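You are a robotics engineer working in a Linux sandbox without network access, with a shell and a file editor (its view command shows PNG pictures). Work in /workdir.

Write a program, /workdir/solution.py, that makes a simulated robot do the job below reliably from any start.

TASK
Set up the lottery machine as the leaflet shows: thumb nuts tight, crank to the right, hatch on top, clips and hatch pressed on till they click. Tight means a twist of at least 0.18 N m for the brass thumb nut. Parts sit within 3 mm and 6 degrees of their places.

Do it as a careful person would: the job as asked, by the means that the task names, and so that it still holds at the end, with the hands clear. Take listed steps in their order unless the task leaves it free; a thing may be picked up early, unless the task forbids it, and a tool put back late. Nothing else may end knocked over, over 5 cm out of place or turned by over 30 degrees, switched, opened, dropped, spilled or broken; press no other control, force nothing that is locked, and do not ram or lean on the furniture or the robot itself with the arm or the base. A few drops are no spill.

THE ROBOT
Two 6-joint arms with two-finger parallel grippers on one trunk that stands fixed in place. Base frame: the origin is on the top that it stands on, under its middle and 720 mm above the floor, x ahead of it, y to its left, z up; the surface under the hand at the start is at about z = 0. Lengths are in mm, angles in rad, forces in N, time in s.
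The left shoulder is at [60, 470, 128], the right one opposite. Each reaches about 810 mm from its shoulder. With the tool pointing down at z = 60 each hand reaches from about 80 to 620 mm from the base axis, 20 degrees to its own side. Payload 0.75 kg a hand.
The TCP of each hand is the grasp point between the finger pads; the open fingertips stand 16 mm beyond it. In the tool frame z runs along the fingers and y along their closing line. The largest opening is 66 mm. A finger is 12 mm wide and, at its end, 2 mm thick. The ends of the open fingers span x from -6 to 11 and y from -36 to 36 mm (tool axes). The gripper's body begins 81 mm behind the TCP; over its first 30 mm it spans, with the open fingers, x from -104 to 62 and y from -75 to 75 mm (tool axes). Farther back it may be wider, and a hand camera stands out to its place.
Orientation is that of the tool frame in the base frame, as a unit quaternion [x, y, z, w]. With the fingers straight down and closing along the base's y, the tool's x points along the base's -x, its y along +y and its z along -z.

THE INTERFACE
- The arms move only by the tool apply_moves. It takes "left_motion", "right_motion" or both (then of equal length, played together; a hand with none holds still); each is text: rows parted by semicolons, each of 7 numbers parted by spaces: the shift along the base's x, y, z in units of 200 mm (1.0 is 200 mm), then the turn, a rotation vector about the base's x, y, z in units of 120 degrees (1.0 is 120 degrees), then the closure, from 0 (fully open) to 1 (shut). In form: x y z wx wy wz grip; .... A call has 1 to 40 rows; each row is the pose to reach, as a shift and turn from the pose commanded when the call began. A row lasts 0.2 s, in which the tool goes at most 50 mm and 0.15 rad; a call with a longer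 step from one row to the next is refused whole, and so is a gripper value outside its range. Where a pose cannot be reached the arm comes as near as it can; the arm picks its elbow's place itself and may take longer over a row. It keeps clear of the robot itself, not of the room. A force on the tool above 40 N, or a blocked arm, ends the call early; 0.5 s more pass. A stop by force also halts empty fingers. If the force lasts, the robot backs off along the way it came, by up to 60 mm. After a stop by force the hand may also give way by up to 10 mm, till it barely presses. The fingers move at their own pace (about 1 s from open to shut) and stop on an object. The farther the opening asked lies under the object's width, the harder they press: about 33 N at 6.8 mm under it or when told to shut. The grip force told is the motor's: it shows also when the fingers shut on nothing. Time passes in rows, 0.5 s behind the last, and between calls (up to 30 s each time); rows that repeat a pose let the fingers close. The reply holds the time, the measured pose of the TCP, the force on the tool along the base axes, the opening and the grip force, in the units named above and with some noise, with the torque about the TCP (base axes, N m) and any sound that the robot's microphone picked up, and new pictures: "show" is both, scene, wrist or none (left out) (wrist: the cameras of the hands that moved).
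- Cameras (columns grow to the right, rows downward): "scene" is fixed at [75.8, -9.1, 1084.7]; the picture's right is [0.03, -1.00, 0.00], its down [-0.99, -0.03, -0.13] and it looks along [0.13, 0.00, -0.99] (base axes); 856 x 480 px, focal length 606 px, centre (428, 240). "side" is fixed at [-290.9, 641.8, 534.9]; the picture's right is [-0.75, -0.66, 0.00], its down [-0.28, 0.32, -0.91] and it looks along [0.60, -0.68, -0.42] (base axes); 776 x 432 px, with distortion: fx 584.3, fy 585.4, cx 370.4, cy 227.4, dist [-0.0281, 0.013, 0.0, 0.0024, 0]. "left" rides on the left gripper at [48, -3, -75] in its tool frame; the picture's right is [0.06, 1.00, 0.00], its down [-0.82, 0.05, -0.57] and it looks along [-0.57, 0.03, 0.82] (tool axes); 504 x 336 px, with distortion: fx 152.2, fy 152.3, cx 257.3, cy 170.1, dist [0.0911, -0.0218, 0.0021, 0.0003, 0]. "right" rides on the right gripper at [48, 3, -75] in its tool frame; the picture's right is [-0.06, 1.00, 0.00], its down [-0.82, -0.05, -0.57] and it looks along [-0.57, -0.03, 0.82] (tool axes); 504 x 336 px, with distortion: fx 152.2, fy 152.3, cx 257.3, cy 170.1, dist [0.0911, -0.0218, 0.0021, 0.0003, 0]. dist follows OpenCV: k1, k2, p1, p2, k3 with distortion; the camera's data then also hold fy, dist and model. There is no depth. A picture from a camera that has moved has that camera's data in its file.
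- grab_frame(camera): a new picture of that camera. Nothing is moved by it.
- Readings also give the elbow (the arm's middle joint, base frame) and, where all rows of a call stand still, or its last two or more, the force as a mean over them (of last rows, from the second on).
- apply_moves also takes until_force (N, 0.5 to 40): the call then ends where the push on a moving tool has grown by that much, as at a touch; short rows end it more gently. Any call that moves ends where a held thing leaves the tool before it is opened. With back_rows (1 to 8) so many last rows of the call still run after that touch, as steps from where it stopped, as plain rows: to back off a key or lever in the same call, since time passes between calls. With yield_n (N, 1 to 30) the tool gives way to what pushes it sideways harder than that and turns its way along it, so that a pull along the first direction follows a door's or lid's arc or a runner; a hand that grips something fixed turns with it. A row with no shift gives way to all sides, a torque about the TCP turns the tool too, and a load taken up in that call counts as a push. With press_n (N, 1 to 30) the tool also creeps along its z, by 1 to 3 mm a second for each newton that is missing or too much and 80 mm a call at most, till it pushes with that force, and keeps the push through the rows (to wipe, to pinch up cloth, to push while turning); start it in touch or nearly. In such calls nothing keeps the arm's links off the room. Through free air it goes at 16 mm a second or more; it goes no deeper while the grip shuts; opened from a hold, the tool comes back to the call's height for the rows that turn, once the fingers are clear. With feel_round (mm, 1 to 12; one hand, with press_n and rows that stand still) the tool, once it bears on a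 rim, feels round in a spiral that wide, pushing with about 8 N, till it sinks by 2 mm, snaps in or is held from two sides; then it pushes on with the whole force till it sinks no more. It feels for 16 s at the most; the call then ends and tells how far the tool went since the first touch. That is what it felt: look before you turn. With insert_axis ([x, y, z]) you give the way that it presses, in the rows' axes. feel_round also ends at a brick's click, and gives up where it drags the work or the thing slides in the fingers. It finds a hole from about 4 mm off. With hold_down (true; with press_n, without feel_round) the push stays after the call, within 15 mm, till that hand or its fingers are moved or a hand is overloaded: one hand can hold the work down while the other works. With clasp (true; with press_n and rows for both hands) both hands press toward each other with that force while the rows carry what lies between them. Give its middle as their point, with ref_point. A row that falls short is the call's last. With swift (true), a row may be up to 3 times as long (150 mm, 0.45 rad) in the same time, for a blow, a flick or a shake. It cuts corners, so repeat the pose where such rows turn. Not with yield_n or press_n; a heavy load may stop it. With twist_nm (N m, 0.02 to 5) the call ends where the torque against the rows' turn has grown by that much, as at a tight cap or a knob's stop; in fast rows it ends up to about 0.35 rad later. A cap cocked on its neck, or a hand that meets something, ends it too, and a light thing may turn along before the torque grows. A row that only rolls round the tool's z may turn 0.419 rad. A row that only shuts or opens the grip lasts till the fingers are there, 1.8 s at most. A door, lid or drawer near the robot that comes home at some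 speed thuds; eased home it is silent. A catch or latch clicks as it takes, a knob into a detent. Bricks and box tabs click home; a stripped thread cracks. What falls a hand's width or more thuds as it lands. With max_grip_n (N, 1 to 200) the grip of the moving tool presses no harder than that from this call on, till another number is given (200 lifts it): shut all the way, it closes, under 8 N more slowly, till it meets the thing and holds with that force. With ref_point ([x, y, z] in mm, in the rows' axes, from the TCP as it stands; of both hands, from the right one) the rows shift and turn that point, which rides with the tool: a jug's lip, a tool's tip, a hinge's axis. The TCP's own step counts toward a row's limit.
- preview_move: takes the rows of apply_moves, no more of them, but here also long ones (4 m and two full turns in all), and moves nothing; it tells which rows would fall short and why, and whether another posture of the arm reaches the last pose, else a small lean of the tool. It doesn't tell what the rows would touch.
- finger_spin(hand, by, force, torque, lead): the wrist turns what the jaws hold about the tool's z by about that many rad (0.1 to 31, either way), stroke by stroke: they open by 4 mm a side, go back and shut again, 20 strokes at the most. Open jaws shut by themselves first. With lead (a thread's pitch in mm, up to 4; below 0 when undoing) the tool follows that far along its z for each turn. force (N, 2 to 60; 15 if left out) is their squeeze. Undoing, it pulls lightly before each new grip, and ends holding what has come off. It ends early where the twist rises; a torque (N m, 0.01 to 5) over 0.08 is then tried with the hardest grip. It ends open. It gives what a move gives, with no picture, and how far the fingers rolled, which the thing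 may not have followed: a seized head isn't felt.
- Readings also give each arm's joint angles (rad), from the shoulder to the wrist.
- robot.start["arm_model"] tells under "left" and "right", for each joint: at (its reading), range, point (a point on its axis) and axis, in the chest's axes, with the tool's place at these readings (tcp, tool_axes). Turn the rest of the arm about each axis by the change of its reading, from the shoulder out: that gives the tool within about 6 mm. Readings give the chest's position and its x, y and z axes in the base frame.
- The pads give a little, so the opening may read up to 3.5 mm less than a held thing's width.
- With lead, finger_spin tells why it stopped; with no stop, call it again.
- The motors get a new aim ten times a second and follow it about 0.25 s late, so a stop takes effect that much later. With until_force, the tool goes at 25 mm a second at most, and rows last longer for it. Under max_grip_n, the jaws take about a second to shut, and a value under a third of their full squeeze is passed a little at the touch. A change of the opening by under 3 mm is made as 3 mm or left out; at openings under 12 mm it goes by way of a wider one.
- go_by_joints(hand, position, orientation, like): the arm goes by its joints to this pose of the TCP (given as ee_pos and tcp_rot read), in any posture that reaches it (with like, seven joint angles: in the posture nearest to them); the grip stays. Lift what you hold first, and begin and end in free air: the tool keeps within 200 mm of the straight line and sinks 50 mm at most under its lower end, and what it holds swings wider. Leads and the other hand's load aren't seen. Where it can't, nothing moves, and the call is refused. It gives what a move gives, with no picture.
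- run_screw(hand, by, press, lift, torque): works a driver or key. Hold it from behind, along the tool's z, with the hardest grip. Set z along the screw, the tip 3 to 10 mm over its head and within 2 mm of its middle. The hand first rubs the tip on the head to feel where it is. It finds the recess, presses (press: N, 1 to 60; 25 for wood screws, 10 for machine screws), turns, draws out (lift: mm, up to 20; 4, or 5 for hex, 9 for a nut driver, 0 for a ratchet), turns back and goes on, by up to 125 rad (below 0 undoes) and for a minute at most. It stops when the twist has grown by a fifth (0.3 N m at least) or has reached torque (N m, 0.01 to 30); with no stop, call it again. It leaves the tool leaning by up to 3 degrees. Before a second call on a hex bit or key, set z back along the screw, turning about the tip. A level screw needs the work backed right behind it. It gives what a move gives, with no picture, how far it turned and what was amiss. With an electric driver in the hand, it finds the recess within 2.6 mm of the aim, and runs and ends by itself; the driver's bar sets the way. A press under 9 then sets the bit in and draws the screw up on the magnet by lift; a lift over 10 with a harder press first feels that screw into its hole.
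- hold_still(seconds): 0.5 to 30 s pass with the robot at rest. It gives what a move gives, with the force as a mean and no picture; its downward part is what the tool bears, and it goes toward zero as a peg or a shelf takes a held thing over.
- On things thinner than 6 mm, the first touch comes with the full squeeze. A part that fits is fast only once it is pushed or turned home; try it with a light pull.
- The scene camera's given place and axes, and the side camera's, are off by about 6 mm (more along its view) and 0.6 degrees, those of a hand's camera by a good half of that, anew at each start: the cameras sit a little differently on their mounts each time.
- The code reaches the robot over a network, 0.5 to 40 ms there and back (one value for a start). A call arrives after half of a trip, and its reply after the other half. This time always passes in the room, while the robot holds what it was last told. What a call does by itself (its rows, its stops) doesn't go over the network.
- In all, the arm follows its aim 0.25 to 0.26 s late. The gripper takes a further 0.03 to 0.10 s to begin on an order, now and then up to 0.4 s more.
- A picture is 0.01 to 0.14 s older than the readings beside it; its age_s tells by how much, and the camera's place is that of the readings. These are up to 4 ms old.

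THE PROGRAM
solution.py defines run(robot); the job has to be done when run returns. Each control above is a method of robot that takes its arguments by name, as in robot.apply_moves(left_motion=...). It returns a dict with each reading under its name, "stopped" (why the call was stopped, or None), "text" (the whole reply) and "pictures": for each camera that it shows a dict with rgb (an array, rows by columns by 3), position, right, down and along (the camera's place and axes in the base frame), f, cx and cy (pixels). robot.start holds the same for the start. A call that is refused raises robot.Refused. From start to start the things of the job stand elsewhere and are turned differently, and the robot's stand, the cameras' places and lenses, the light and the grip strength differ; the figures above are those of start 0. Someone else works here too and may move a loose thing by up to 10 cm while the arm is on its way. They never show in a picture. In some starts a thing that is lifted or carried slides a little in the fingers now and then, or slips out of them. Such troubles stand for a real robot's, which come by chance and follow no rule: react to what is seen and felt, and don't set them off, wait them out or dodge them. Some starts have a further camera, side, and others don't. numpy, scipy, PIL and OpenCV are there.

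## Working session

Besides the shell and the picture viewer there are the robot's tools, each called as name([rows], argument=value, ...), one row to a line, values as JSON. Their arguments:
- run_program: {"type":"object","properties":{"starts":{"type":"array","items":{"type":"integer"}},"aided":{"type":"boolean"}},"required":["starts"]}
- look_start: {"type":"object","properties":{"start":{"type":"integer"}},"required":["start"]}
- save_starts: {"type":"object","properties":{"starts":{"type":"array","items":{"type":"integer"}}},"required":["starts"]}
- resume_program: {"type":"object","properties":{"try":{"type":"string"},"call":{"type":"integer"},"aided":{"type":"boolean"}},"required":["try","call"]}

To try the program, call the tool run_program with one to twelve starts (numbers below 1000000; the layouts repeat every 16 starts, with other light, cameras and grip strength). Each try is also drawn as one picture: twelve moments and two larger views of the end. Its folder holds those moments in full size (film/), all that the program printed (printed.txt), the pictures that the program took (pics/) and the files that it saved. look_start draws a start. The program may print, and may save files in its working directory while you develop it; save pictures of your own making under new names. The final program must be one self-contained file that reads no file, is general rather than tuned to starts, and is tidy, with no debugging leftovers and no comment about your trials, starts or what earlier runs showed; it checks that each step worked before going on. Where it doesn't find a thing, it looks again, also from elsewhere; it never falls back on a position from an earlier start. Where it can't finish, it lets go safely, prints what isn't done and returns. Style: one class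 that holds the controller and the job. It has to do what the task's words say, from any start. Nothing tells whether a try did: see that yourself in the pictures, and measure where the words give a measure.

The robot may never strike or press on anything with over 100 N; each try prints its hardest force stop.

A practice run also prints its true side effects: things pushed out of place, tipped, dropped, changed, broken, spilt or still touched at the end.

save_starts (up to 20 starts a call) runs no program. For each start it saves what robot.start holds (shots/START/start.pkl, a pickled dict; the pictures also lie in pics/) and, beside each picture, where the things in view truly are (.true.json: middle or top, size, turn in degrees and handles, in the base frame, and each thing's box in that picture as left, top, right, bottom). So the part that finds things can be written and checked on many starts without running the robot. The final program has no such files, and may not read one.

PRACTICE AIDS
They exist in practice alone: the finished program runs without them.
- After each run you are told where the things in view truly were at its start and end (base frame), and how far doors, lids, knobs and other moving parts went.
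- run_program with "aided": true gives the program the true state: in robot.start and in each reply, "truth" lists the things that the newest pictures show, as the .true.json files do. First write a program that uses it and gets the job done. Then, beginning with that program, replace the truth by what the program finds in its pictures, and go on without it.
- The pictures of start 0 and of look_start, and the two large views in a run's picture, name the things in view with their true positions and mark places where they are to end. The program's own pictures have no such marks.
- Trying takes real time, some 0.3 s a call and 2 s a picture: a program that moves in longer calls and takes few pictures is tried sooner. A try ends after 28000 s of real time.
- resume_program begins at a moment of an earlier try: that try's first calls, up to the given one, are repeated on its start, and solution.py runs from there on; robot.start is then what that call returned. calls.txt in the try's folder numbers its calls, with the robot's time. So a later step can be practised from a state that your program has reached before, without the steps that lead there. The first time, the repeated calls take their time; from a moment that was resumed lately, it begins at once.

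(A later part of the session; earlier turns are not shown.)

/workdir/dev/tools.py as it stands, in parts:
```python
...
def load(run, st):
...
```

```bash
cd /workdir; cat dev/shapes1.py; cat dev/c_vision.py
```

```text
PAR = dict(
 plinth=dict(top=22, r=1.5, low=1.5, sx=86, sy=40, px=86, py=28, stud_r=2.8, stud_h=19.7, pin_r=3.2, pin_t=1.9, pin_h=7, fx=0, fy=-58, fw=47.7, fd=30.7, ft=4, fh=6.5, rx=86, ry=-54, ri=24.7, ro=28.1, rh=6.6, kx=-90, ky=-54, kw=11.4, kd=8.4, kt=2.7, kh=24),
 upright=dict(thick=14, foot=8, half=40, base=38, neck=100, head=18, notch=6, seat=107, hx=18, px=18, py=28, hr=3.3, pr=3.3),
 drum=dict(w=26, r=.6, hole=16, hub_r=11, hub=31, axle_r=5, left=52, right=64, arm=3, arm_w=6, drop=41, knob_r=7, knob=94),
 dish=dict(wall=3.5, r=3.5, floor=4),
 sign=dict(panel=100, pw=7, pd=4, r=.4, t=4),
 nut=dict(r=13.2, boss=7, boss_h=6, hole=3, top=17),
 clip=dict(w=8.8, l=22.4, z=6.3, r=1.9, lw=8.8, ll=22.4, lt=3.6, tw=6.8, tl=4.7, tz=.7, top=19),
 hatch=dict(plug=14, z0=7.5, z1=11, z2=12, stem=6.8, z3=20.4, knob=8.7, r=2, r1=.8),
 bell=dict(z0=1.5, r1=17.2, z1=14.6, r2=12.8, z2=33.6, r3=6.8, z3=40, h=7.2, z4=79, k=8.7, z5=87, k2=4.8),
 large=dict(r=1), small=dict(r=1),
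)
def mk_large(r):
    s = new_shape(8); add_prism(s, rect(-160, 160, -115, 115), 0, 8, r); return finish(s)
def mk_small(r):
    s = new_shape(8); add_prism(s, rect(-105, 105, -130, 130), 0, 8, r); return finish(s)
def mk_plinth(top, r, low, sx, sy, px, py, stud_r, stud_h, pin_r, pin_t, pin_h, fx, fy, fw, fd, ft, fh, rx, ry, ri, ro, rh, kx, ky, kw, kd, kt, kh):
    s = new_shape(5)
    add_prism(s, rect(-120, 120, -95, 95), low, top, r)
    s.step = 2.5
    for side in (-1, 1):
        add_cone(s, stud_r, top, stud_r, top + stud_h, T=shift(side * sx, sy), ends=(0, 1))
        for y in (sy - py, sy + py):
            add_cone(s, pin_r, top, pin_t, top + pin_h, T=shift(side * px, y), ends=(0, 1))
    add_walls(s, kw, kd, kt, top, top + kh, T=shift(kx, ky))
    s.step = 4
    add_walls(s, fw, fd, ft, top, top + fh, T=shift(fx, fy))
    for radius, out in ((ri, -1), (ro, 1)):
        add_circle(s, radius, top + rh, (out, 0), (0, 1), T=shift(rx, ry))
    return finish(s)
def mk_upright(thick, foot, half, base, neck, head, notch, seat, hx, px, py, hr, pr):
    s = new_shape(3)
    x0 = -35 + thick
    prof = [(-base, 0), (base, 0), (base, foot), (head, neck), (head, 125), (notch, 125), (notch, seat), (-notch, seat), (-notch, 125), (-head, 125), (-head, neck), (-base, foot)]
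    add_prism(s, prof, -35, x0, T=ON_EDGE, solid=False)
    s.edges = [r for r in s.edges if not (r[0] > x0 - .1 and r[2] < foot)]
    for piece in ([(-base, 0), (base, 0), (base, foot), (head, neck), (-head, neck), (-base, foot)], rect(-head, head, neck - 5, seat), rect(notch, head, neck, 125), rect(-head, -notch, neck, 125)):
        add_solid(s, piece, -35, x0, ON_EDGE)
    n = len(s.edges)
    add_prism(s, rect(x0, 35, -half, half), 0, foot)
    s.edges[n:] = [r for r in s.edges[n:] if r[0] > x0 + .1]
    add_edge(s, (x0, -half, foot), (x0, half, foot), (0, 0, 1), (1, 0, 0))
    for x, y, r in ((hx, 0, hr), (px, py, pr), (px, -py, pr)):
        add_circle(s, r, foot, (0, 1), (0, 1), T=shift(x, y))
    return finish(s)
def mk_drum(w, r, hole, hub_r, hub, axle_r, left, right, arm, arm_w, drop, knob_r, knob):
    s = new_shape(4)
    add_prism(s, ngon(70 / np.cos(np.pi / 8), 8, np.pi / 8), -w, w, r, ON_EDGE)
    s.step = 2.5
    add_circle(s, hole, 70, (0, 1), (0, 1))
    add_cone(s, axle_r, -left, axle_r, right, T=ON_EDGE)
    add_cone(s, hub_r, -hub, hub_r, hub, T=ON_EDGE)
    add_prism(s, rect(-arm_w, arm_w, -drop - arm_w, arm_w), right - arm, right, T=ON_EDGE)
    add_cone(s, knob_r, right, knob_r, knob, 1, shift(z=-drop) @ ON_EDGE)
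    return finish(s)
def mk_dish(wall, r, floor):
    s = new_shape(3)
    add_prism(s, rect(-43, 43, -26, 26), 0, 22, r, solid=False)
    add_prism(s, rect(wall - 43, 43 - wall, wall - 26, 26 - wall)[::-1], floor, 22, solid=False)
    for box, top in ((rect(-43, 43, -26, wall - 26), 22), (rect(-43, 43, 26 - wall, 26), 22), (rect(-43, wall - 43, -26, 26), 22), (rect(43 - wall, 43, -26, 26), 22), (rect(-43, 43, -26, 26), floor)):
        add_solid(s, box, 0, top)
    return finish(s)
def mk_sign(panel, pw, pd, r, t):
    s = new_shape(3)
    add_prism(s, rect(-30, 30, -t, t), panel, 140, r)
    add_prism(s, rect(-pw, pw, -pd, pd), 24, panel, ends=(0, 0))
    return finish(s)
def mk_nut(r, boss, boss_h, hole, top):
    s = new_shape(2)
    add_cone(s, r, boss_h, r, top)
    add_cone(s, boss, 0, boss, boss_h, ends=(1, 0))
    add_circle(s, hole, top, (0, 1), (0, 1))
    return finish(s)
def mk_clip(w, l, z, r, lw, ll, lt, tw, tl, tz, top):
    s = new_shape(2)
    add_prism(s, rect(-w, w, -l, l), z, top, r)
    add_prism(s, rect(-lw, lw, ll - lt, ll), 0, z, .3)
    add_prism(s, rect(-lw, lw, -ll, lt - ll), 0, z, .3)
    add_prism(s, rect(-tw, tw, -tl, tl), tz, z, ends=(1, 0))
    return finish(s)
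def mk_hatch(plug, z0, z1, z2, stem, z3, knob, r, r1):
    s = new_shape(2.5)
    add_cone(s, plug, 0, plug, z0, ends=(1, 0))
    add_cone(s, 21, z0, 21, z1, r1)
    s.solids.append(np.array([(*p, z) for radius, z in ((21, z1), (stem, z2)) for p in ngon(radius, 12)]))
    add_cone(s, stem, z2, stem, z3, ends=(1, 0))
    add_cone(s, knob, z3, knob, 28, r)
    return finish(s)
def mk_bell(z0, r1, z1, r2, z2, r3, z3, h, z4, k, z5, k2):
    s = new_shape(3)
    add_cone(s, 24, 0, 24, z0, ends=(1, 0))
    prof = [(24, z0), (r1, z1), (r2, z2), (r3, z3), (h, z4), (k, z5), (k2, 94)]
    for a, b in zip(prof, prof[1:]):
        add_cone(s, *a, *b, ends=(0, b[1] == 94))
    return finish(s)
MK = dict(plinth=mk_plinth, upright=mk_upright, drum=mk_drum, dish=mk_dish, sign=mk_sign, nut=mk_nut, clip=mk_clip, hatch=mk_hatch, bell=mk_bell, large=mk_large, small=mk_small)


# ---------------------------------------------------------------- pictures
PIX0 = .45


def new_view(picture):
    """One picture with its camera; T is the camera's pose, which fitting corrects."""
    U, _, V = np.linalg.svd(np.c_[picture['right'], picture['down'], picture['along']])
    given = pose(picture['position'], U @ V)
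    rgb = np.ascontiguousarray(picture['rgb'])
    return SimpleNamespace(
        rgb=rgb, tone=cv2.GaussianBlur(rgb.astype(np.float32), (0, 0), .6), size=np.array(rgb.shape[1::-1]),
        f=np.array([picture['f'], picture.get('fy', picture['f'])]), c=np.array([picture['cx'], picture['cy']]) - PIX0,
        dist=np.asarray(picture.get('dist', np.zeros(5)), float), given=given, T=given.copy(),
        mask=np.zeros(rgb.shape[:2], bool), nearness=None)


def project(v, P):
    """Pixels of points given in the camera's frame."""
    q = P[..., :2] / np.maximum(P[..., 2:], 1e-3)
    x, y = q[..., 0], q[..., 1]
    k1, k2, p1, p2, k3 = v.dist
    r2 = np.minimum(x * x + y * y, 4.)
    k = 1 + r2 * (k1 + r2 * (k2 + r2 * k3))
    return np.stack([x * k + 2 * p1 * x * y + p2 * (r2 + 2 * x * x),
                     y * k + p1 * (r2 + 2 * y * y) + 2 * p2 * x * y], -1) * v.f + v.c


def in_sight(v, P, margin=3):
    uv = project(v, P)
    ok = (P[:, 2] > 5) & (uv > margin).all(1) & (uv < v.size - 1 - margin).all(1)
    at = uv[ok].round().astype(int)
    ok[ok] = ~v.mask[at[:, 1], at[:, 0]]
    return ok


def sample(image, uv):
    flat_uv = uv.reshape(-1, 2).astype(np.float32)
    grid = np.vstack([flat_uv, np.zeros((-len(flat_uv) % 512 or 512, 2), np.float32)]).reshape(-1, 512, 2)
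    got = cv2.remap(image, grid, None, cv2.INTER_LINEAR, borderMode=cv2.BORDER_REPLICATE)
    return got.reshape(grid.size // 2, -1)[:len(flat_uv)].reshape(*uv.shape[:-1], -1)


def visible_edges(v, body, bodies):
    """The body's edge samples that this view shows, with their lines in the picture."""
    C = inv(v.T) @ body.T
    eye = inv(C)[:3, 3]
    P, D, keep, sharp = edges_from(body.shape, eye)
    keep &= in_sight(v, put(C, P))
    for other in bodies:
        if keep.any():
            B = inv(other.T)
            keep[keep] = ~hides(other.shape, put(B @ body.T, sharp[keep]), put(B, v.T[:3, 3]))
    P, D = P[keep], D[keep]
    seen = put(C, P)
    uv = project(v, seen)
    J = np.stack([(project(v, seen + .01 * e) - uv) / .01 for e in np.eye(3)], -1)
    along = np.einsum('nij,nj->ni', J, D @ C[:3, :3].T)
    normal = unit(np.c_[-along[:, 1], along[:, 0]])
    return SimpleNamespace(index=np.flatnonzero(keep), P=P, seen=seen, uv=uv, normal=normal, C=C,
                           slope=np.einsum('ni,nij->nj', normal, J), weight=np.minimum(1, norm(along) * 1.2))


def seek(v, uv, normal, reach):
    """How far along each normal the nearest clear edge of the picture lies, and how clear it is."""
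    steps = np.arange(-reach - 1.5, reach + 1.51, .5)
    line = uv[:, None] + steps[None, :, None] * normal[:, None]
    along = np.c_[normal[:, 1], -normal[:, 0]][:, None]
    profile = sum(sample(v.tone, line + k * along) for k in (-1, 0, 1)) / 3
    g = norm(profile[:, 2:] - profile[:, :-2])
    mid, steps = g[:, 1:-1], steps[2:-2]
    clear = mid ** 2 / (mid ** 2 + 12. ** 2) * ((mid >= g[:, :-2]) & (mid > g[:, 2:]))
    i, n = (clear * np.exp(-.5 * (steps / (reach * .6)) ** 2)).argmax(1), np.arange(len(uv))
    a, b, c = g[n, i], g[n, i + 1], g[n, i + 2]
    return steps[i] + .5 * np.clip(.5 * (a - c) / np.minimum(a - 2 * b + c, -1e-6), -1, 1), clear[n, i]


def edge_distances(v):
    """For faint and for strong edges, and for eight directions: each pixel's distance from the nearest edge."""
    if v.nearness is None:
        gx, gy = (cv2.Sobel(v.tone, cv2.CV_32F, *d, scale=1 / 8) for d in ((1, 0), (0, 1)))
        xx, yy, xy = (gx * gx).sum(2), (gy * gy).sum(2), (gx * gy).sum(2)
        angle = .5 * np.arctan2(2 * xy, xx - yy)
        size = np.sqrt(.5 * (xx + yy + np.hypot(xx - yy, 2 * xy)))
        grid = np.dstack(np.meshgrid(*[np.arange(n, dtype=np.float32) for n in v.size]))
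        step = np.dstack([np.cos(angle), np.sin(angle)])
        crest = ~v.mask
        for k in (-1, 1):
            crest &= size >= cv2.remap(size, grid + k * step, None, cv2.INTER_LINEAR)
        v.nearness = np.array([[cv2.distanceTransform(
            np.uint8(~(crest & (size > least) & (np.abs(wrap(angle - k * np.pi / 8, np.pi)) < .33))), cv2.DIST_L2, 3)
            for k in range(8)] for least in (7, 18)]).clip(0, 50)
    return v.nearness


def search(v, lines, place, sigma, rng, count=1500, rounds=6):
    """Random search for the change (of spread sigma) that lays the edge samples on the picture's edges.

    place(x) gives, for rows x of changes, the samples' places in the camera's frame."""
    distances = edge_distances(v)
    bins = np.round(np.arctan2(lines.normal[:, 1], lines.normal[:, 0]) * 8 / np.pi).astype(int) % 8
    x = rng.normal(size=(count, len(sigma)))
    x[0] = 0
    for k in range(rounds):
        at = np.clip(project(v, place(x * sigma)).round(), 0, v.size - 1).astype(int)
        width = 4 * .3 ** (k / (rounds - 1))
        near = (1 / (1 + (distances[:, bins, at[..., 1], at[..., 0]] / width) ** 2)).mean(0)
        score = near @ lines.weight / lines.weight.sum() - .004 * (x ** 2).sum(1)
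        best = x[np.argsort(-score)[:max(6, 40 >> k)]]
        x = best[rng.integers(len(best), size=count // 2)] + rng.normal(size=(count // 2, len(sigma))) * .4 * .65 ** k
        x[:len(best)] = best
    return best[0] * sigma


def moved(P, x):
    """The points under each of the changes x (rows of shift and rotation vector)."""
    return np.einsum('hij,nj->hni', Rotation.from_rotvec(x[:, 3:]).as_matrix(), P) + x[:, None, :3]


def find_camera(v, bodies, sigma, rng):
    """Coarse search for the camera's pose, from bodies whose places are known."""
    parts = [visible_edges(v, b, bodies) for b in bodies]
    lines = SimpleNamespace(**{k: np.concatenate([getattr(p, k) for p in parts]) for k in ('seen', 'normal', 'weight')})
    if len(lines.seen) > 20:
        some = rng.permutation(len(lines.seen))[:250]
        lines = SimpleNamespace(**{k: a[some] for k, a in vars(lines).items()})
        v.T = v.T @ inv(screw(search(v, lines, lambda x: moved(lines.seen, x), sigma, rng)))


def fit(v, bodies, sigma, reaches=(4, 3, 2, 1.5)):
    """Fits the camera's pose, and those of the bodies that have a sigma, to the picture's edges.

    Each body gets a score (the share of its edges that were met) and a count of samples."""
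    free = [b for b in bodies if b.sigma is not None]
    priors = [v.prior] + [b.prior for b in free]
    L = np.concatenate([sigma] + [b.sigma for b in free]) ** -2.
    for reach in reaches:
        rows, spans = [np.zeros((0, len(L) + 3))], []
        for b in bodies:
            e = visible_edges(v, b, bodies)
            J = np.zeros((len(e.P), len(L)))
            J[:, :6] = -np.c_[e.slope, np.cross(e.seen, e.slope)]
            for k, other in enumerate(free, 1):
                if other is b:
                    g = e.slope @ e.C[:3, :3]
                    J[:, 6 * k:6 * k + 6] = np.c_[g, np.cross(e.P, g)]
            rows.append(np.c_[(J, *seek(v, e.uv, e.normal, reach), e.weight)] if len(J) else rows[0])
            spans.append(len(J))
        rows = np.vstack(rows)
        J, r, clear, weight = rows[:, :-3], *rows[:, -3:].T
        off = np.concatenate([unscrew(inv(a) @ b.T) for a, b in zip(priors, [v] + free)])
        x = np.zeros(len(L))
        for scale in np.array([.9, .6, .45, .4, .4]) * reach:
            W = clear * weight / (1 + ((r - J @ x) / scale) ** 2) ** 2 / max(1, reach / 2) ** 2
            H = J.T @ (J * W[:, None])
            x = np.linalg.solve(H + np.diag(L), J.T @ (W * r) - L * off)
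        for k, b in enumerate([v] + free):
            b.T = b.T @ screw(x[6 * k:6 * k + 6])
    met = clear * weight * np.exp(-.5 * ((r - J @ x) / .6) ** 2)
    for b, m, w in zip(bodies, *[np.split(a, np.cumsum(spans)[:-1]) for a in (met, weight)]):
        b.count, b.score = w.sum(), m.sum() / max(w.sum(), 1e-6)
    v.score, v.H = met.sum() / max(weight.sum(), 1e-6), H
```

```bash
cd /workdir; cat dev/xlib.py; cat dev/e6.py; cat dev/tools.py
```

```text
import numpy as np, pickle, os, time, json
from scipy.spatial.transform import Rotation as Rot
np.set_printoptions(precision=2, suppress=True, linewidth=200)
DOWN = np.diag([-1., 1., -1.])
def rz(d): return Rot.from_euler('z', d, degrees=True).as_matrix()
def ry(d): return Rot.from_euler('y', d, degrees=True).as_matrix()
def rx(d): return Rot.from_euler('x', d, degrees=True).as_matrix()
class X:
    def __init__(s, robot):
        s.r = robot; s.last = robot.start; s.n = 0
        s.grip = {h: 0. for h in ('left', 'right')}
        s.cmd = {h: s.pose(h) for h in ('left', 'right')}
    def pose(s, h):
        return np.array(s.last[h + '_ee_pos'], float), Rot.from_quat(s.last[h + '_tcp_rot']).as_matrix()
    def go(s, h, p=None, R=None, g=None, v=40., w=0.13, hold=0, **kw):
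        p0, R0 = s.cmd[h]
        p = p0 if p is None else np.array(p, float); R = R0 if R is None else R
        if g is not None: s.grip[h] = g
        d = p - p0; rv = Rot.from_matrix(R @ R0.T).as_rotvec()
        n = max(1, int(np.ceil(max(np.linalg.norm(d) / v, np.linalg.norm(rv) / w))))
        ts = [(i + 1) / n for i in range(n)] + [1.] * hold
        rows = ';'.join(' '.join('%.6f' % x for x in [*(d * t / 200), *(rv * t / np.radians(120)), s.grip[h]]) for t in ts)
        s.last = s.r.apply_moves(**{h + '_motion': rows}, **kw)
        s.cmd[h] = (p, R)
        pm, Rm = s.pose(h)
        print(h, 'to', p, 'err', pm - p, np.degrees(Rot.from_matrix(Rm @ R.T).as_rotvec()), 'F', s.last[h + '_contact_force'], 'w', s.last[h + '_grip_width'], s.last['stopped'])
        return s.last
    def snap(s, cam, tag=''):
        r = s.r.grab_frame(camera=cam)
        d = dict(r); d['reading'] = {k: v for k, v in s.last.items() if k != 'pictures'}; d['cam'] = cam; d['tag'] = tag
        pickle.dump(d, open('snap_%03d.pkl' % s.n, 'wb')); s.n += 1
        return r

def ik(h, p, R):
    """joint angles (waist, shoulder, elbow, roll, pitch, spin) in own convention, or None"""
    sh = np.array([60., 470. if h == 'left' else -470., 128.])
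    w = np.asarray(p, float) - 199.75 * R[:, 2] - sh
    a = np.arctan2(w[1], w[0]); r = np.hypot(w[0], w[1]); d = np.hypot(r, w[2])
    L1, L2 = 305.85, 300.
    c = (d * d - L1 * L1 - L2 * L2) / (2 * L1 * L2)
    if abs(c) > 1: return None
    e = np.arccos(c)
    s = np.pi / 2 - (np.arctan2(w[2], r) + np.arctan2(L2 * np.sin(e), L1 + L2 * np.cos(e)))
    F = rz(np.degrees(a)) @ ry(np.degrees(s + e - np.pi / 2))
    M = F.T @ R @ np.array([[0, 0, -1.], [0, 1, 0], [1, 0, 0]])
    q = Rot.from_matrix(M).as_euler('XYX')
    if abs(q[0]) > np.pi / 2: q = np.array([q[0] - np.sign(q[0]) * np.pi, -q[1], q[2] - np.sign(q[2]) * np.pi])
    return np.array([a, s, e, *q])
def reach(h, p, R):
    q = ik(h, p, R)
    return q is not None and -1.7 < q[1] < 1.2 and 0.4 < q[2] < 2.9 and 0.45 < q[4] < 2.12 and abs(q[5]) < 2.95
CAMP = np.array([48., 0, -75]); 
def view_pose(target, dist, yaw, tilt, aim=15.):
    """hand pose so that target lies at dist from the camera, aim degrees from the tool's z toward the fingers"""
    R = rz(yaw) @ ry(-tilt) @ DOWN
    t = CAMP + dist * np.array([-np.sin(np.radians(aim)), 0, np.cos(np.radians(aim))])
    return np.asarray(target, float) - R @ t, R

def hand_pts():
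    P = []
    for z in np.arange(16, -82, -10):
        w = 10 + (16 - z) * 0.3
        for sx in (-w, 0, w):
            for y in (-36 - (16 - z) * .3, -33, 33, 36 + (16 - z) * .3): P.append([sx, y, z])
    for z in (-70, -96, -111, -150):
        for x in np.linspace(-104, 62, 9):
            for y in np.linspace(-75, 75, 9):
                if abs(x) < 45 or abs(y) < 30: P.append([x, y, z])
    for z in (-200, -250):
        for x in (-40, 40):
            for y in (-40, 40): P.append([x, y, z])
    return np.array(P)
HP = hand_pts()
def clear(p, R, things, m=12):
    W = HP @ R.T + p
    if W[:, 2].min() < m + 8: return False
    if (np.hypot(W[:, 0], W[:, 1]) < 90).any(): return False
    for t in things:
        q = (W - t['centre']) @ rz(t['yaw'])
        if (np.abs(q) < np.array(t['size']) / 2 + m).all(1).any(): return False
    return True
def path_clear(a, b, things):
    rv = Rot.from_matrix(b[1] @ a[1].T).as_rotvec()
    return all(clear(a[0] + (b[0] - a[0]) * t, Rot.from_rotvec(rv * t).as_matrix() @ a[1], things, 8) for t in np.linspace(0, 1, 12))
def visit(x, h, p, R, things):
    if not reach(h, p, R) or not clear(p, R, things): return False
    a = x.cmd[h]
    if not path_clear(a, (p, R), things):
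        for z in (120, 180, 240, 300):
            u, v = np.array([*a[0][:2], max(z, a[0][2])]), np.array([*p[:2], max(z, p[2])])
            if reach(h, u, a[1]) and reach(h, v, R) and path_clear((u, a[1]), (v, R), things): break
        else: return False
        x.go(h, u); x.go(h, v, R)
    x.go(h, p, R, hold=1)
    if any('out of reach' in k for k in x.last): x.cmd[h] = x.pose(h); print('short')
    return True
def run(robot):
    import io,contextlib
    x=X(robot); things=robot.start['truth']
    if isinstance(things,dict): things=things['things']
    pl=[t for t in things if 'plinth' in t['name']][0]; c=np.array([*pl['centre'][:2],22.])
    with contextlib.redirect_stdout(io.StringIO()):
        for h,s in (('left',1),('right',-1)): x.go(h,(330,s*470,300),DOWN)
        x.snap('scene')
        for h,s in (('left',1),('right',-1)):
            x.go(h,(300,s*300,260),DOWN)
            for dx,dy,z,yaw,tyaw,tilt in ((-40,120,200,0,0,0),(0,160,190,50,0,0),(20,170,180,100,0,0),(0,120,180,90,90,30),(-60,60,170,45,45,35),(-70,60,180,0,0,35),(-40,80,160,60,130,30),(-20,110,150,60,60,10)):
                R=rz(-s*tyaw)@ry(-tilt)@rz(s*tyaw)@rz(-s*yaw)@DOWN; p=np.array([c[0]+dx,c[1]+s*dy,z])
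                if reach(h,p,R):
                    x.go(h,p,R,hold=1); x.snap(h,'cal')
                    if any('out of reach' in k for k in x.last): x.cmd[h]=x.pose(h)
            p=x.cmd[h][0]
            if h=='right':
                for k in range(12): x.go(h,p+(0,0,-2*(k+1)),hold=1); x.snap(h,'stair')
            x.go(h,(300,s*300,260),DOWN); x.go(h,(330,s*470,300),DOWN)
        for h,s in (('left',1),('right',-1)):
            x.go(h,(420,s*560,200),rz(-s*20)@DOWN)
            for g in (0,.33,.66,1): x.go(h,g=g,hold=3); x.snap(h,'grip')
import pickle, glob, json, sys, time
from PIL import Image, ImageDraw
np.set_printoptions(precision=2, suppress=True, linewidth=200)
KIND = {'lottery plinth': 'plinth', 'drum upright': 'upright', 'red lottery drum': 'drum', 'green ball dish': 'dish', 'prize sign': 'sign', 'brass thumb nut': 'nut', 'black axle clip': 'clip', 'gold drum hatch': 'hatch', 'brass hand bell': 'bell', 'large lottery parts board': 'large', 'small lottery parts board': 'small'}
DRUM_OFF = 21.
def true_poses(things):
    out = []
    for t in things:
        k = KIND.get(t['name'])
        if not k: continue
        T = flat(*t['centre'][:2], t['foot_top_z'][0], t['yaw'])
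        if k == 'drum': T = flat(*t['centre'], t['yaw']) @ shift(-DRUM_OFF)
        out.append((k, T, t))
    return out
def overlay(v, bodies, scale=3, box=None, colour=(0, 255, 255), rot=True, dots=True):
    im = Image.fromarray(v.rgb); box = box or (0, 0, im.width, im.height)
    im = im.crop(box).resize((int((box[2] - box[0]) * scale), int((box[3] - box[1]) * scale)), Image.BICUBIC)
    d = ImageDraw.Draw(im)
    for b in bodies if dots else []:
        for (u, w) in (visible_edges(v, b, bodies).uv + .5 - box[:2]) * scale:
            d.rectangle([u - .5, w - .5, u + .5, w + .5], fill=colour)
    return im.rotate(180) if rot and v.size[0] == 504 else im
def around(v, b, bodies, px=400, pts=None, dots=True, label=''):
    C = inv(v.T) @ b.T
    uv = project(v, put(C, b.shape.points if pts is None else pts)).clip(0, v.size)
    c = (uv.min(0) + uv.max(0)) / 2; h = int((uv.max(0) - uv.min(0)).max() / 2 + 5)
    box = tuple(int(x) for x in (*(c.round() - h), *(c.round() + h)))
    im = overlay(v, bodies, px / (2 * h), box, dots=dots)
    ImageDraw.Draw(im).text((3, 3), label, fill=(255, 0, 255))
    return im
def sheet(ims, out, cols):
    w = max(i.width for i in ims); h = max(i.height for i in ims)
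    W = Image.new('RGB', (w * cols, h * ((len(ims) + cols - 1) // cols)))
    for k, i in enumerate(ims): W.paste(i, ((k % cols) * w, (k // cols) * h))
    W.save(out)
def load(run, st):
    tp = true_poses(json.load(open(f'/workdir/shots/{st}/pics/000_scene.true.json'))['things'])
    out = []
    for n, f in enumerate(sorted(glob.glob(f'/workdir/runs/{run}/snap_*.pkl'))):
        d = pickle.load(open(f, 'rb'))
        if d['cam'] in ('left', 'right') and d['tag'] != 'grip':
            v = new_view(d['pictures'][d['cam']]); v.run, v.n, v.hand, v.tag, v.reading, v.tp = run, n, d['cam'], d['tag'], d['reading'], tp
            out.append(v)
    for h in ('left', 'right'):
        vs = [o for o in out if o.hand == h]
        if not vs: continue
        m = np.percentile(np.array([o.rgb.max(2) for o in vs]), 80, axis=0) < 120
        m[:130] = False
        m = cv2.dilate(m.astype(np.uint8), np.ones((7, 7), np.uint8)) > 0
        for o in vs: o.mask = m
    return out
```

```bash
cd /workdir; cat dev/reg.py dev/t3.py dev/show.py dev/mont.py dev/crop.py; ls runs; ls start0/pics shots/0 shots/0/pics; python3 -c "
import pickle
p=pickle.load(open('tmp/par.pkl','rb'))
for k,v in p.items(): print(k,{a:round(float(b),2) for a,b in v.items()})
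"
```

```text
__name__='x'; exec(open('/workdir/dev/bundle.py').read())
from scipy.optimize import least_squares
exec(open('/workdir/dev/xlib.py').read().split('class X')[0]); exec('def ik'+open('/workdir/dev/xlib.py').read().split('def ik')[1].split('def reach')[0])
def frames(h,q):
    T=shift(60,470 if h=='left' else -470,128); out=[]
    for k,(ax,L) in enumerate((('z',0),('y',305.85),('y',0),('z',300),('y',0),('z',199.75))):
        T=T@turn(ax,np.degrees(q[k])); out.append((T[:3,3].copy(),T[:3,'xyz'.index(ax)].copy())); T=T@shift(z=L)
    return T,out
def torques(h,q):
    T,ax=frames(h,q)
    m=[(1,(ax[1][0]+ax[2][0]*3)/4,.8),(2,(ax[2][0]+ax[4][0])/2,.75),(4,put(T,(0,0,-165)),.12),(5,put(T,(-12,0,-105)),.55)]
    return np.array([sum(np.cross(c-ax[j][0],(0,0,-9.81*w))@ax[j][1] for k,c,w in m if k>=j)/1000 for j in range(6)])
def prep(v):
    h=v.hand; r=v.reading; v.R=pose(r[h+'_ee_pos'],Rotation.from_quat(r[h+'_tcp_rot']).as_matrix())
    v.q=ik(h,v.R[:3,3],v.R[:3,:3]); m=-1 if h=='left' else 1; j=r[h+'_joint angles']
    if abs(wrap(v.q[3]-m*j[4],2*np.pi))>1.5: v.q[3:]=v.q[3]+np.pi,-v.q[4],v.q[5]+np.pi
    v.tau=torques(h,v.q); v.M=pose((48,-3 if h=='left' else 3,-75),(inv(v.R)@v.given)[:3,:3])
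def model(v,x):
    q=v.q+x[:6]+x[18:24]*v.tau+x[24:30]*np.tanh(v.tau/.03)
    return screw(x[6:12])@frames(v.hand,q)[0]@v.M@screw(x[12:18])
def regress(vs,sig,show=False):
    def res(z):
        x=z*sig; out=[]
        for v in vs:
            e=unscrew(inv(model(v,x))@v.T); out.append(e/[.5,.5,.5,.003,.003,.003])
        return np.r_[np.concatenate(out),z]
    s=least_squares(res,np.zeros(len(sig)),loss='soft_l1',f_scale=2); x=s.x*sig
    E=np.array([np.r_[v.T[:3,3]-model(v,x)[:3,3],np.degrees(rotvec(v.T@inv(model(v,x))))] for v in vs])
    print(' joints',np.degrees(x[:6]),'base',x[6:9],np.degrees(x[9:12]),'mount',x[12:15],np.degrees(x[15:18]),'\n  sag deg/Nm',np.degrees(x[18:24]),'lash',np.degrees(x[24:30]),'\n  rms',E.std(0))
    if show:
        for v,e in zip(vs,E): print('   ',v.n,e,v.q,v.tau)
    return x
d=np.radians
if True:
  poses=pickle.load(open('/workdir/tmp/camposes.pkl','rb'))
  data,objs=setup(RUNS,poses)
  for v in data: prep(v)
  for run,h in sorted({(v.run,v.hand) for v in data}):
    vs=[v for v in data if v.run==run and v.hand==h]; print(run,h,len(vs))
    base=np.r_[[d(3)]*6,3,3,3,d(.3),d(.3),1e-9,4,4,4,[d(.5)]*3]
    regress(vs,np.r_[base,[1e-9]*12])
    regress(vs,np.r_[base,1e-9,d(.5),d(.5),d(2),d(2),d(2),[1e-9]*6])
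    regress(vs,np.r_[base,1e-9,d(.5),d(.5),d(2),d(2),d(2),1e-9,[d(.5)]*5],len(sys.argv)>1 and h=='left')
for f in ('a_geo','shapes1','c_vision','tools'): exec(open(f'/workdir/dev/{f}.py').read())
S={k:MK[k](**PAR[k]) for k in MK}
rng=np.random.default_rng(0)
res=pickle.load(open('/workdir/tmp/camposes.pkl','rb'))
for st in range(6):
  data=load('008_start%d'%st,st); sc=[]
  for v in data:
    bodies=[SimpleNamespace(shape=S[k],T=T,sigma=None) for k,T,t in v.tp if not t['tilt'] and norm(T[:3,3]-v.given[:3,3])<450]
    best=None; v.prior=v.given
    for k in range(2):
        v.T=v.given.copy()
        find_camera(v,bodies,spread(6,6,6,3,3,3),rng)
        fit(v,bodies,spread(10,10,10,4,4,4))
        if best is None or v.score>best[0]: best=(v.score,v.T.copy())
    v.T=best[1]; res[v.run,v.n]=v.T; v.nearness=None; sc.append(best[0])
  print(st,np.array(sc),flush=True)
pickle.dump(res,open('/workdir/tmp/camposes.pkl','wb'))
__name__='x'; exec(open('/workdir/dev/bundle.py').read())
P1=pickle.load(open('/workdir/tmp/par.pkl','rb'))
for k in PAR: PAR[k].update({p:x for p,x in P1.get(k,{}).items() if p in PAR[k]})
poses=pickle.load(open('/workdir/tmp/camposes.pkl','rb'))
data,objs=setup(RUNS,poses)
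for o in objs: o.shape=MK[o.kind](**PAR[o.kind])
kind,n=sys.argv[1],int(sys.argv[2]); px=int(sys.argv[3]); cols=int(sys.argv[4])
box=np.array(eval(sys.argv[5]),float) if len(sys.argv)>5 else None
c=[]
for v in data:
    for b in v.bodies:
        if b.kind==kind:
            e=visible_edges(v,b,v.bodies); m=np.ones(len(e.P),bool) if box is None else ((e.P>=box[0])&(e.P<=box[1])).all(1)
            if m.any(): c.append((norm(e.slope[m]).sum(),v,b))
c.sort(key=lambda a:-a[0]); ims=[]
pts=None if box is None else np.array([[box[i,0],box[j,1],box[k,2]] for i in(0,1) for j in(0,1) for k in(0,1)])
for _,v,b in c[:n]:
    ims+=[around(v,b,v.bodies,px,pts,False,'%s %d'%(v.run[:3],v.n)),around(v,b,v.bodies,px,pts)]
sheet(ims,'/workdir/tmp/m.png',cols)
import sys, glob
from PIL import Image, ImageDraw
def mont(files, out, cols=3, scale=1.0, rot=True, crop=None):
    ims=[]
    for f in files:
        im=Image.open(f).convert('RGB')
        if crop: im=im.crop(crop)
        if rot and ('left' in f.split('/')[-1] or 'right' in f.split('/')[-1]): im=im.rotate(180)
        im=im.resize((int(im.width*scale),int(im.height*scale)),Image.BICUBIC)
        ImageDraw.Draw(im).text((3,3),f.split('/')[-1],fill=(0,255,255))
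        ims.append(im)
    w=max(i.width for i in ims); h=max(i.height for i in ims)
    W=Image.new('RGB',(w*cols,h*((len(ims)+cols-1)//cols)))
    for k,i in enumerate(ims): W.paste(i,((k%cols)*w,(k//cols)*h))
    W.save(out)
if __name__=='__main__':
    mont(sys.argv[4:],sys.argv[1],int(sys.argv[2]),float(sys.argv[3]))
import sys
sys.path.insert(0,'/workdir/dev')
from mont import mont
out,cols,scale=sys.argv[1],int(sys.argv[2]),float(sys.argv[3])
box=tuple(int(v) for v in sys.argv[4].split(','))
mont(sys.argv[5:],out,cols,scale,crop=box)
002_start7
003_start11
004_start7
005_start12
006_start0
007_start0
007_start1
008_start0
008_start1
008_start2
008_start3
008_start4
008_start5
shots/0:
pics
start.pkl

shots/0/pics:
000_left.json
000_left.png
000_left.true.json
000_right.json
000_right.png
000_right.true.json
000_scene.json
000_scene.png
000_scene.true.json
000_side.json
000_side.png
000_side.true.json

start0/pics:
000_left.json
000_left.png
000_right.json
000_right.png
000_scene.json
000_scene.png
000_side.json
000_side.png
plinth {'top': 22.3, 'r': 2.43, 'low': 1.37, 'sx': 86.15, 'sy': 40.38, 'px': 85.87, 'py': 28.05, 'stud_r': 2.2, 'stud_h': 19.82, 'pin_r': 3.19, 'pin_t': 1.88, 'pin_h': 6.98, 'fx': -0.01, 'fy': -57.71, 'fw': 47.63, 'fd': 30.89, 'ft': 3.34, 'fh': 6.46, 'rx': 85.96, 'ry': -53.91, 'ri': 24.65, 'ro': 28.06, 'rh': 6.93, 'kx': -89.91, 'ky': -53.87, 'kw': 11.48, 'kd': 8.5, 'kt': 2.91, 'kh': 23.69}
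upright {'thick': 13.58, 'foot': 7.57, 'half': 39.95, 'base': 38.12, 'neck': 100.21, 'head': 17.5, 'notch': 6.37, 'seat': 107.02, 'hx': 18.05, 'px': 18.04, 'py': 28.0, 'hr': 3.34, 'pr': 3.31}
drum {'w': 25.86, 'r': 0.85, 'hole': 16.11, 'hub_r': 10.95, 'hub': 31.28, 'axle_r': 4.83, 'left': 51.65, 'right': 63.9, 'arm': 3.24, 'arm_w': 5.91, 'drop': 41.61, 'knob_r': 6.83, 'knob': 93.28}
dish {'wall': 3.62, 'r': 3.04, 'floor': 4.05}
sign {'panel': 100.49, 'pw': 6.66, 'pd': 3.76, 'r': 0.33, 't': 3.98}
nut {'r': 13.22, 'boss': 6.92, 'boss_h': 6.28, 'hole': 2.82, 'top': 17.14}
clip {'w': 8.93, 'l': 22.55, 'z': 6.5, 'r': 2.6, 'lw': 8.81, 'll': 22.34, 'lt': 3.53, 'tw': 6.84, 'tl': 4.79, 'tz': 0.97, 'top': 19.3}
hatch {'plug': 13.69, 'z0': 7.46, 'z1': 11.35, 'z2': 12.29, 'stem': 6.85, 'z3': 20.89, 'knob': 8.78, 'r': 2.05, 'r1': 1.14}
bell {'z0': 1.7, 'r1': 17.31, 'z1': 15.09, 'r2': 12.57, 'z2': 34.44, 'r3': 6.87, 'z3': 39.39, 'h': 7.15, 'z4': 78.95, 'k': 8.77, 'z5': 87.35, 'k2': 5.04}
large {'r': 1.86}
small {'r': 1.71}
```

View /workdir/start0/pics/000_side.png

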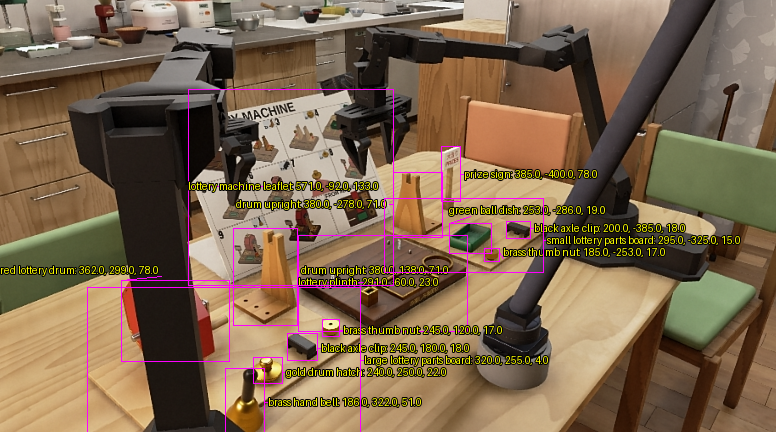

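View /workdir/start0/pics/000_scene.png

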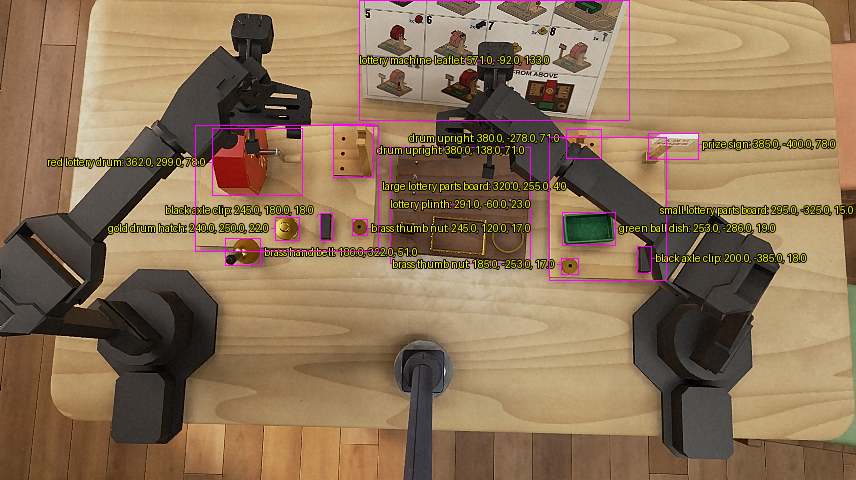

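```bash
cd /workdir; cat dev/bundle.py; cat shots/0/pics/000_scene.true.json | head -c 2500; ls tmp/v8_0 | tail -12; python3 dev/mont.py tmp/m.png 2 1.6 $(ls tmp/v8_0/* | tail -8 | head -4)
```

```text
for f in ('a_geo','shapes1','c_vision','tools'): exec(open(f'/workdir/dev/{f}.py').read())
import os
def bundle(data, PAR, objs, reaches, fixed=(), kinds=None, verbose=True):
    """data: views with .bodies (shared namespaces with kind,T,T0,sig)"""
    names=[(k,p) for k in PAR for p in PAR[k] if (k,p) not in fixed and (kinds is None or k in kinds)]
    pidx={n:i for i,n in enumerate(names)}
    P0={n:PAR[n[0]][n[1]] for n in names}
    o0=len(names); c0=o0+6*len(objs); N=c0+6*len(data)+2
    for i,o in enumerate(objs): o.i=o0+6*i
    pix=np.zeros(2)
    for reach in reaches:
        S={k:MK[k](**PAR[k]) for k in MK}
        dS={}
        for k,p in names:
            for d in (1e-3,-1e-3):
                s=MK[k](**{**PAR[k],p:PAR[k][p]+d})
                if len(s.edges)==len(S[k].edges) and [f[-1] for f in s.flanks]==[f[-1] for f in S[k].flanks]: dS[k,p]=(s,d); break
        for o in objs: o.shape=S[o.kind]
        blocks=[]
        for j,v in enumerate(data):
            for b in v.bodies:
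                e=visible_edges(v,b,v.bodies)
                if len(e.P)<3: continue
                r,clear=seek(v,e.uv,e.normal,reach)
                g=e.slope@e.C[:3,:3]; eye=inv(e.C)[:3,3]
                cols=list(range(c0+6*j,c0+6*j+6))+list(range(b.i,b.i+6))+[N-2,N-1]
                J=[-np.c_[e.slope,np.cross(e.seen,e.slope)],np.c_[g,np.cross(e.P,g)],e.normal]
                for (k,p),(s,d) in dS.items():
                    if k==b.kind:
                        dP=(edges_from(s,eye)[0][e.index]-e.P)/d
                        dP[norm(dP)>20]=0
                        J.append((g*dP).sum(1)[:,None]); cols.append(pidx[k,p])
                near=np.minimum(1,(norm(e.slope)/1.)**1)
                blocks.append((np.array(cols),np.hstack(J),r,clear*e.weight*near,b.kind))
        L=np.zeros(N); off=np.zeros(N)
        for n,i in pidx.items(): L[i]=1/(3. if n[1] not in('r','r1') or n[0]=='nut' else .5)**2; off[i]=PAR[n[0]][n[1]]-P0[n]
        for o in objs: L[o.i:o.i+6]=o.sig**-2.; off[o.i:o.i+6]=unscrew(inv(o.T0)@o.T)
        for j,v in enumerate(data): L[c0+6*j:c0+6*j+6]=spread(10,10,10,4,4,4)**-2.; off[c0+6*j:c0+6*j+6]=unscrew(inv(v.given)@v.T)
        L[-2:]=1
        x=np.zeros(N)
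        for scale in np.array([.9,.6,.45,.4])*reach:
            H=np.diag(L); gr=-L*off; st={}
            for cols,J,r,w,k in blocks:
                e=r-J@x[cols]; W=w/(1+(e/scale)**2)**2
                H[np.ix_(cols,cols)]+=J.T@(J*W[:,None]); gr[cols]+=J.T@(W*r)
                a=st.setdefault(k,np.zeros(2)); a+=[(w*np.exp(-.5*(e/.6)**2)).sum(),w.sum()]
            x=np.linalg.solve(H,gr)
        sd=np.sqrt(np.diag(np.linalg.inv(H)))
        for n,i in pidx.items(): PAR[n[0]][n[1]]=max(PAR[n[0]][n[1]]+x[i],0) if n[1] in('r','r1') else PAR[n[0]][n[1]]+x[i]
        for o in objs: o.T=o.T@screw(x[o.i:o.i+6])
        for j,v in enumerate(data): v.T=v.T@screw(x[c0+6*j:c0+6*j+6]); v.c=v.c+x[-2:]
        pix+=x[-2:]
        if verbose: print(reach,'pix',pix,' '.join('%s %.2f'%(k,a[0]/a[1]) for k,a in st.items()),flush=True)
    for k in PAR:
        if any(n[0]==k for n in names): print(k,', '.join('%s=%.2f'%(p,PAR[k][p])+('(%.1f)'%sd[pidx[k,p]] if (k,p) in pidx and sd[pidx[k,p]]>.25 else '') for p in PAR[k]))
    S={k:MK[k](**PAR[k]) for k in MK}
    for o in objs: o.shape=S[o.kind]
def setup(runs,poses):
    data=[]; objs=[]
    for run,st in runs:
        vs=load(run,st); mine=[]
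        for k,T,t in vs[0].tp:
            if t['tilt']: continue
            sig=spread(.3,.3,.02,.01,.01,.3)
            if k=='drum': sig=spread(2,.3,.02,.01,.01,.3)
            if k=='sign': sig=spread(.4,.4,.3,.5,.5,.5)
            mine.append(SimpleNamespace(kind=k,T=poses.get((run,len(mine),'o'),T).copy(),T0=T.copy(),sig=sig,key=(run,len(mine),'o')))
        for v in vs:
            v.T=poses[v.run,v.n].copy(); v.bodies=[o for o in mine if norm(o.T[:3,3]-v.T[:3,3])<450]
        data+=vs; objs+=mine
    return data,objs
RUNS=[('004_start7',7),('005_start12',12)]+[('008_start%d'%s,s) for s in range(6)]
if __name__=='__main__':
    poses=pickle.load(open('/workdir/tmp/camposes.pkl','rb'))
    data,objs=setup(RUNS,poses)
    bundle(data,PAR,objs,(2,1.5,1.5,1.5))
    for o in objs: print(o.kind,unscrew(inv(o.T0)@o.T)*[1,1,1,57,57,57]); poses[o.key]=o.T
    for v in data: poses[v.run,v.n]=v.T
    pickle.dump(poses,open('/workdir/tmp/camposes.pkl','wb')); pickle.dump(PAR,open('/workdir/tmp/par.pkl','wb'))
{"time_s": 0.0, "things": [{"name": "lottery plinth", "centre": [291.0, -60.0, 23.0], "size": [240.0, 190.0, 46.0], "yaw": -93.0, "tilt": 0, "foot_top_z": [0.0, 46.0], "box": [390, 147, 530, 263]}, {"name": "drum upright", "centre": [380.0, 138.0, 71.0], "size": [70.0, 80.0, 125.0], "yaw": 90.0, "tilt": 0, "foot_top_z": [8.0, 133.0], "box": [333, 124, 373, 177]}, {"name": "drum upright", "centre": [380.0, -278.0, 71.0], "size": [70.0, 80.0, 125.0], "yaw": -90.0, "tilt": 0, "foot_top_z": [8.0, 133.0], "box": [566, 129, 601, 158]}, {"name": "red lottery drum", "centre": [362.0, 299.0, 78.0], "size": [146.0, 140.0, 140.0], "yaw": -90.0, "tilt": 0, "foot_top_z": [8.0, 148.0], "box": [212, 128, 302, 195]}, {"name": "green ball dish", "centre": [253.0, -286.0, 19.0], "size":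 [86.0, 52.0, 22.0], "yaw": -85.0, "tilt": 0, "foot_top_z": [8.0, 30.0], "box": [562, 212, 615, 245]}, {"name": "prize sign", "centre": [385.0, -400.0, 78.0], "size": [60.0, 8.0, 140.0], "yaw": -90.0, "tilt": 0, "foot_top_z": [8.0, 148.0], "box": [648, 133, 698, 159]}, {"name": "brass hand bell", "centre": [186.0, 322.0, 51.0], "size": [48.0, 48.0, 94.0], "yaw": 81.0, "tilt": 17, "foot_top_z": [-1.0, 104.0], "box": [225, 238, 260, 265]}, {"name": "brass thumb nut", "centre": [245.0, 120.0, 17.0], "size": [27.0, 27.0, 17.0], "yaw": -90.0, "tilt": 0, "foot_top_z": [8.0, 25.0], "box": [352, 219, 367, 235]}, {"name": "black axle clip", "centre": [245.0, 180.0, 18.0], "size": [18.0, 45.0, 19.0], "yaw": -90.0, "tilt": 0, "foot_top_z": [8.0, 27.0], "box": [320, 213, 332, 240]}, {"name": "brass thumb nut", "centre": [185.0, -253.0, 17.0], "size": [27.0, 27.0, 17.0], "yaw": -35.0, "tilt": 0, "foot_top_z": [8.0, 25.0], "box": [561, 258, 578, 274]}, {"name": "black axle clip", "centre": [200.0, -385.0, 18.0], "size": [18.0, 45.0, 19.0], "yaw": -90.0, "tilt": 0, "foot_top_z": [8.0, 27.0], "box": [637, 246, 651, 273]}, {"name": "gold drum hatch", "centre": [240.0, 250.0, 22.0], "size": [42.0, 42.0, 28.0], "yaw": -90.0, "tilt": 0, "foot_top_z": [8.0, 36.0], "box": [275, 217, 299, 240]}, {"name": "large lottery parts board", "centre": [320.0, 255.0, 4.0], "size": [320.0, 230.0, 8.0], "yaw": -90.0, "tilt": 0, "foot_top_z": [0.0, 8.0], "box": [195, 125, 378, 251]}, {"name": "lottery machine leaflet", "centre": [571.0, -92.0, 133.0], "size": [420.0, 193.0, 265.0], "yaw": -94.0, "tilt": 0, "foot_top_z": [0.0, 265.0], "box": [359, 0, 629, 120]}, {"name": "small lottery parts board", "centre": [295.0, -325.0, 15.25_stair_right.png
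26_stair_right.png
27_stair_right.png
28_stair_right.png
29_grip_left.png
30_grip_left.png
31_grip_left.png
32_grip_left.png
33_grip_right.png
34_grip_right.png
35_grip_right.png
36_grip_right.png
```

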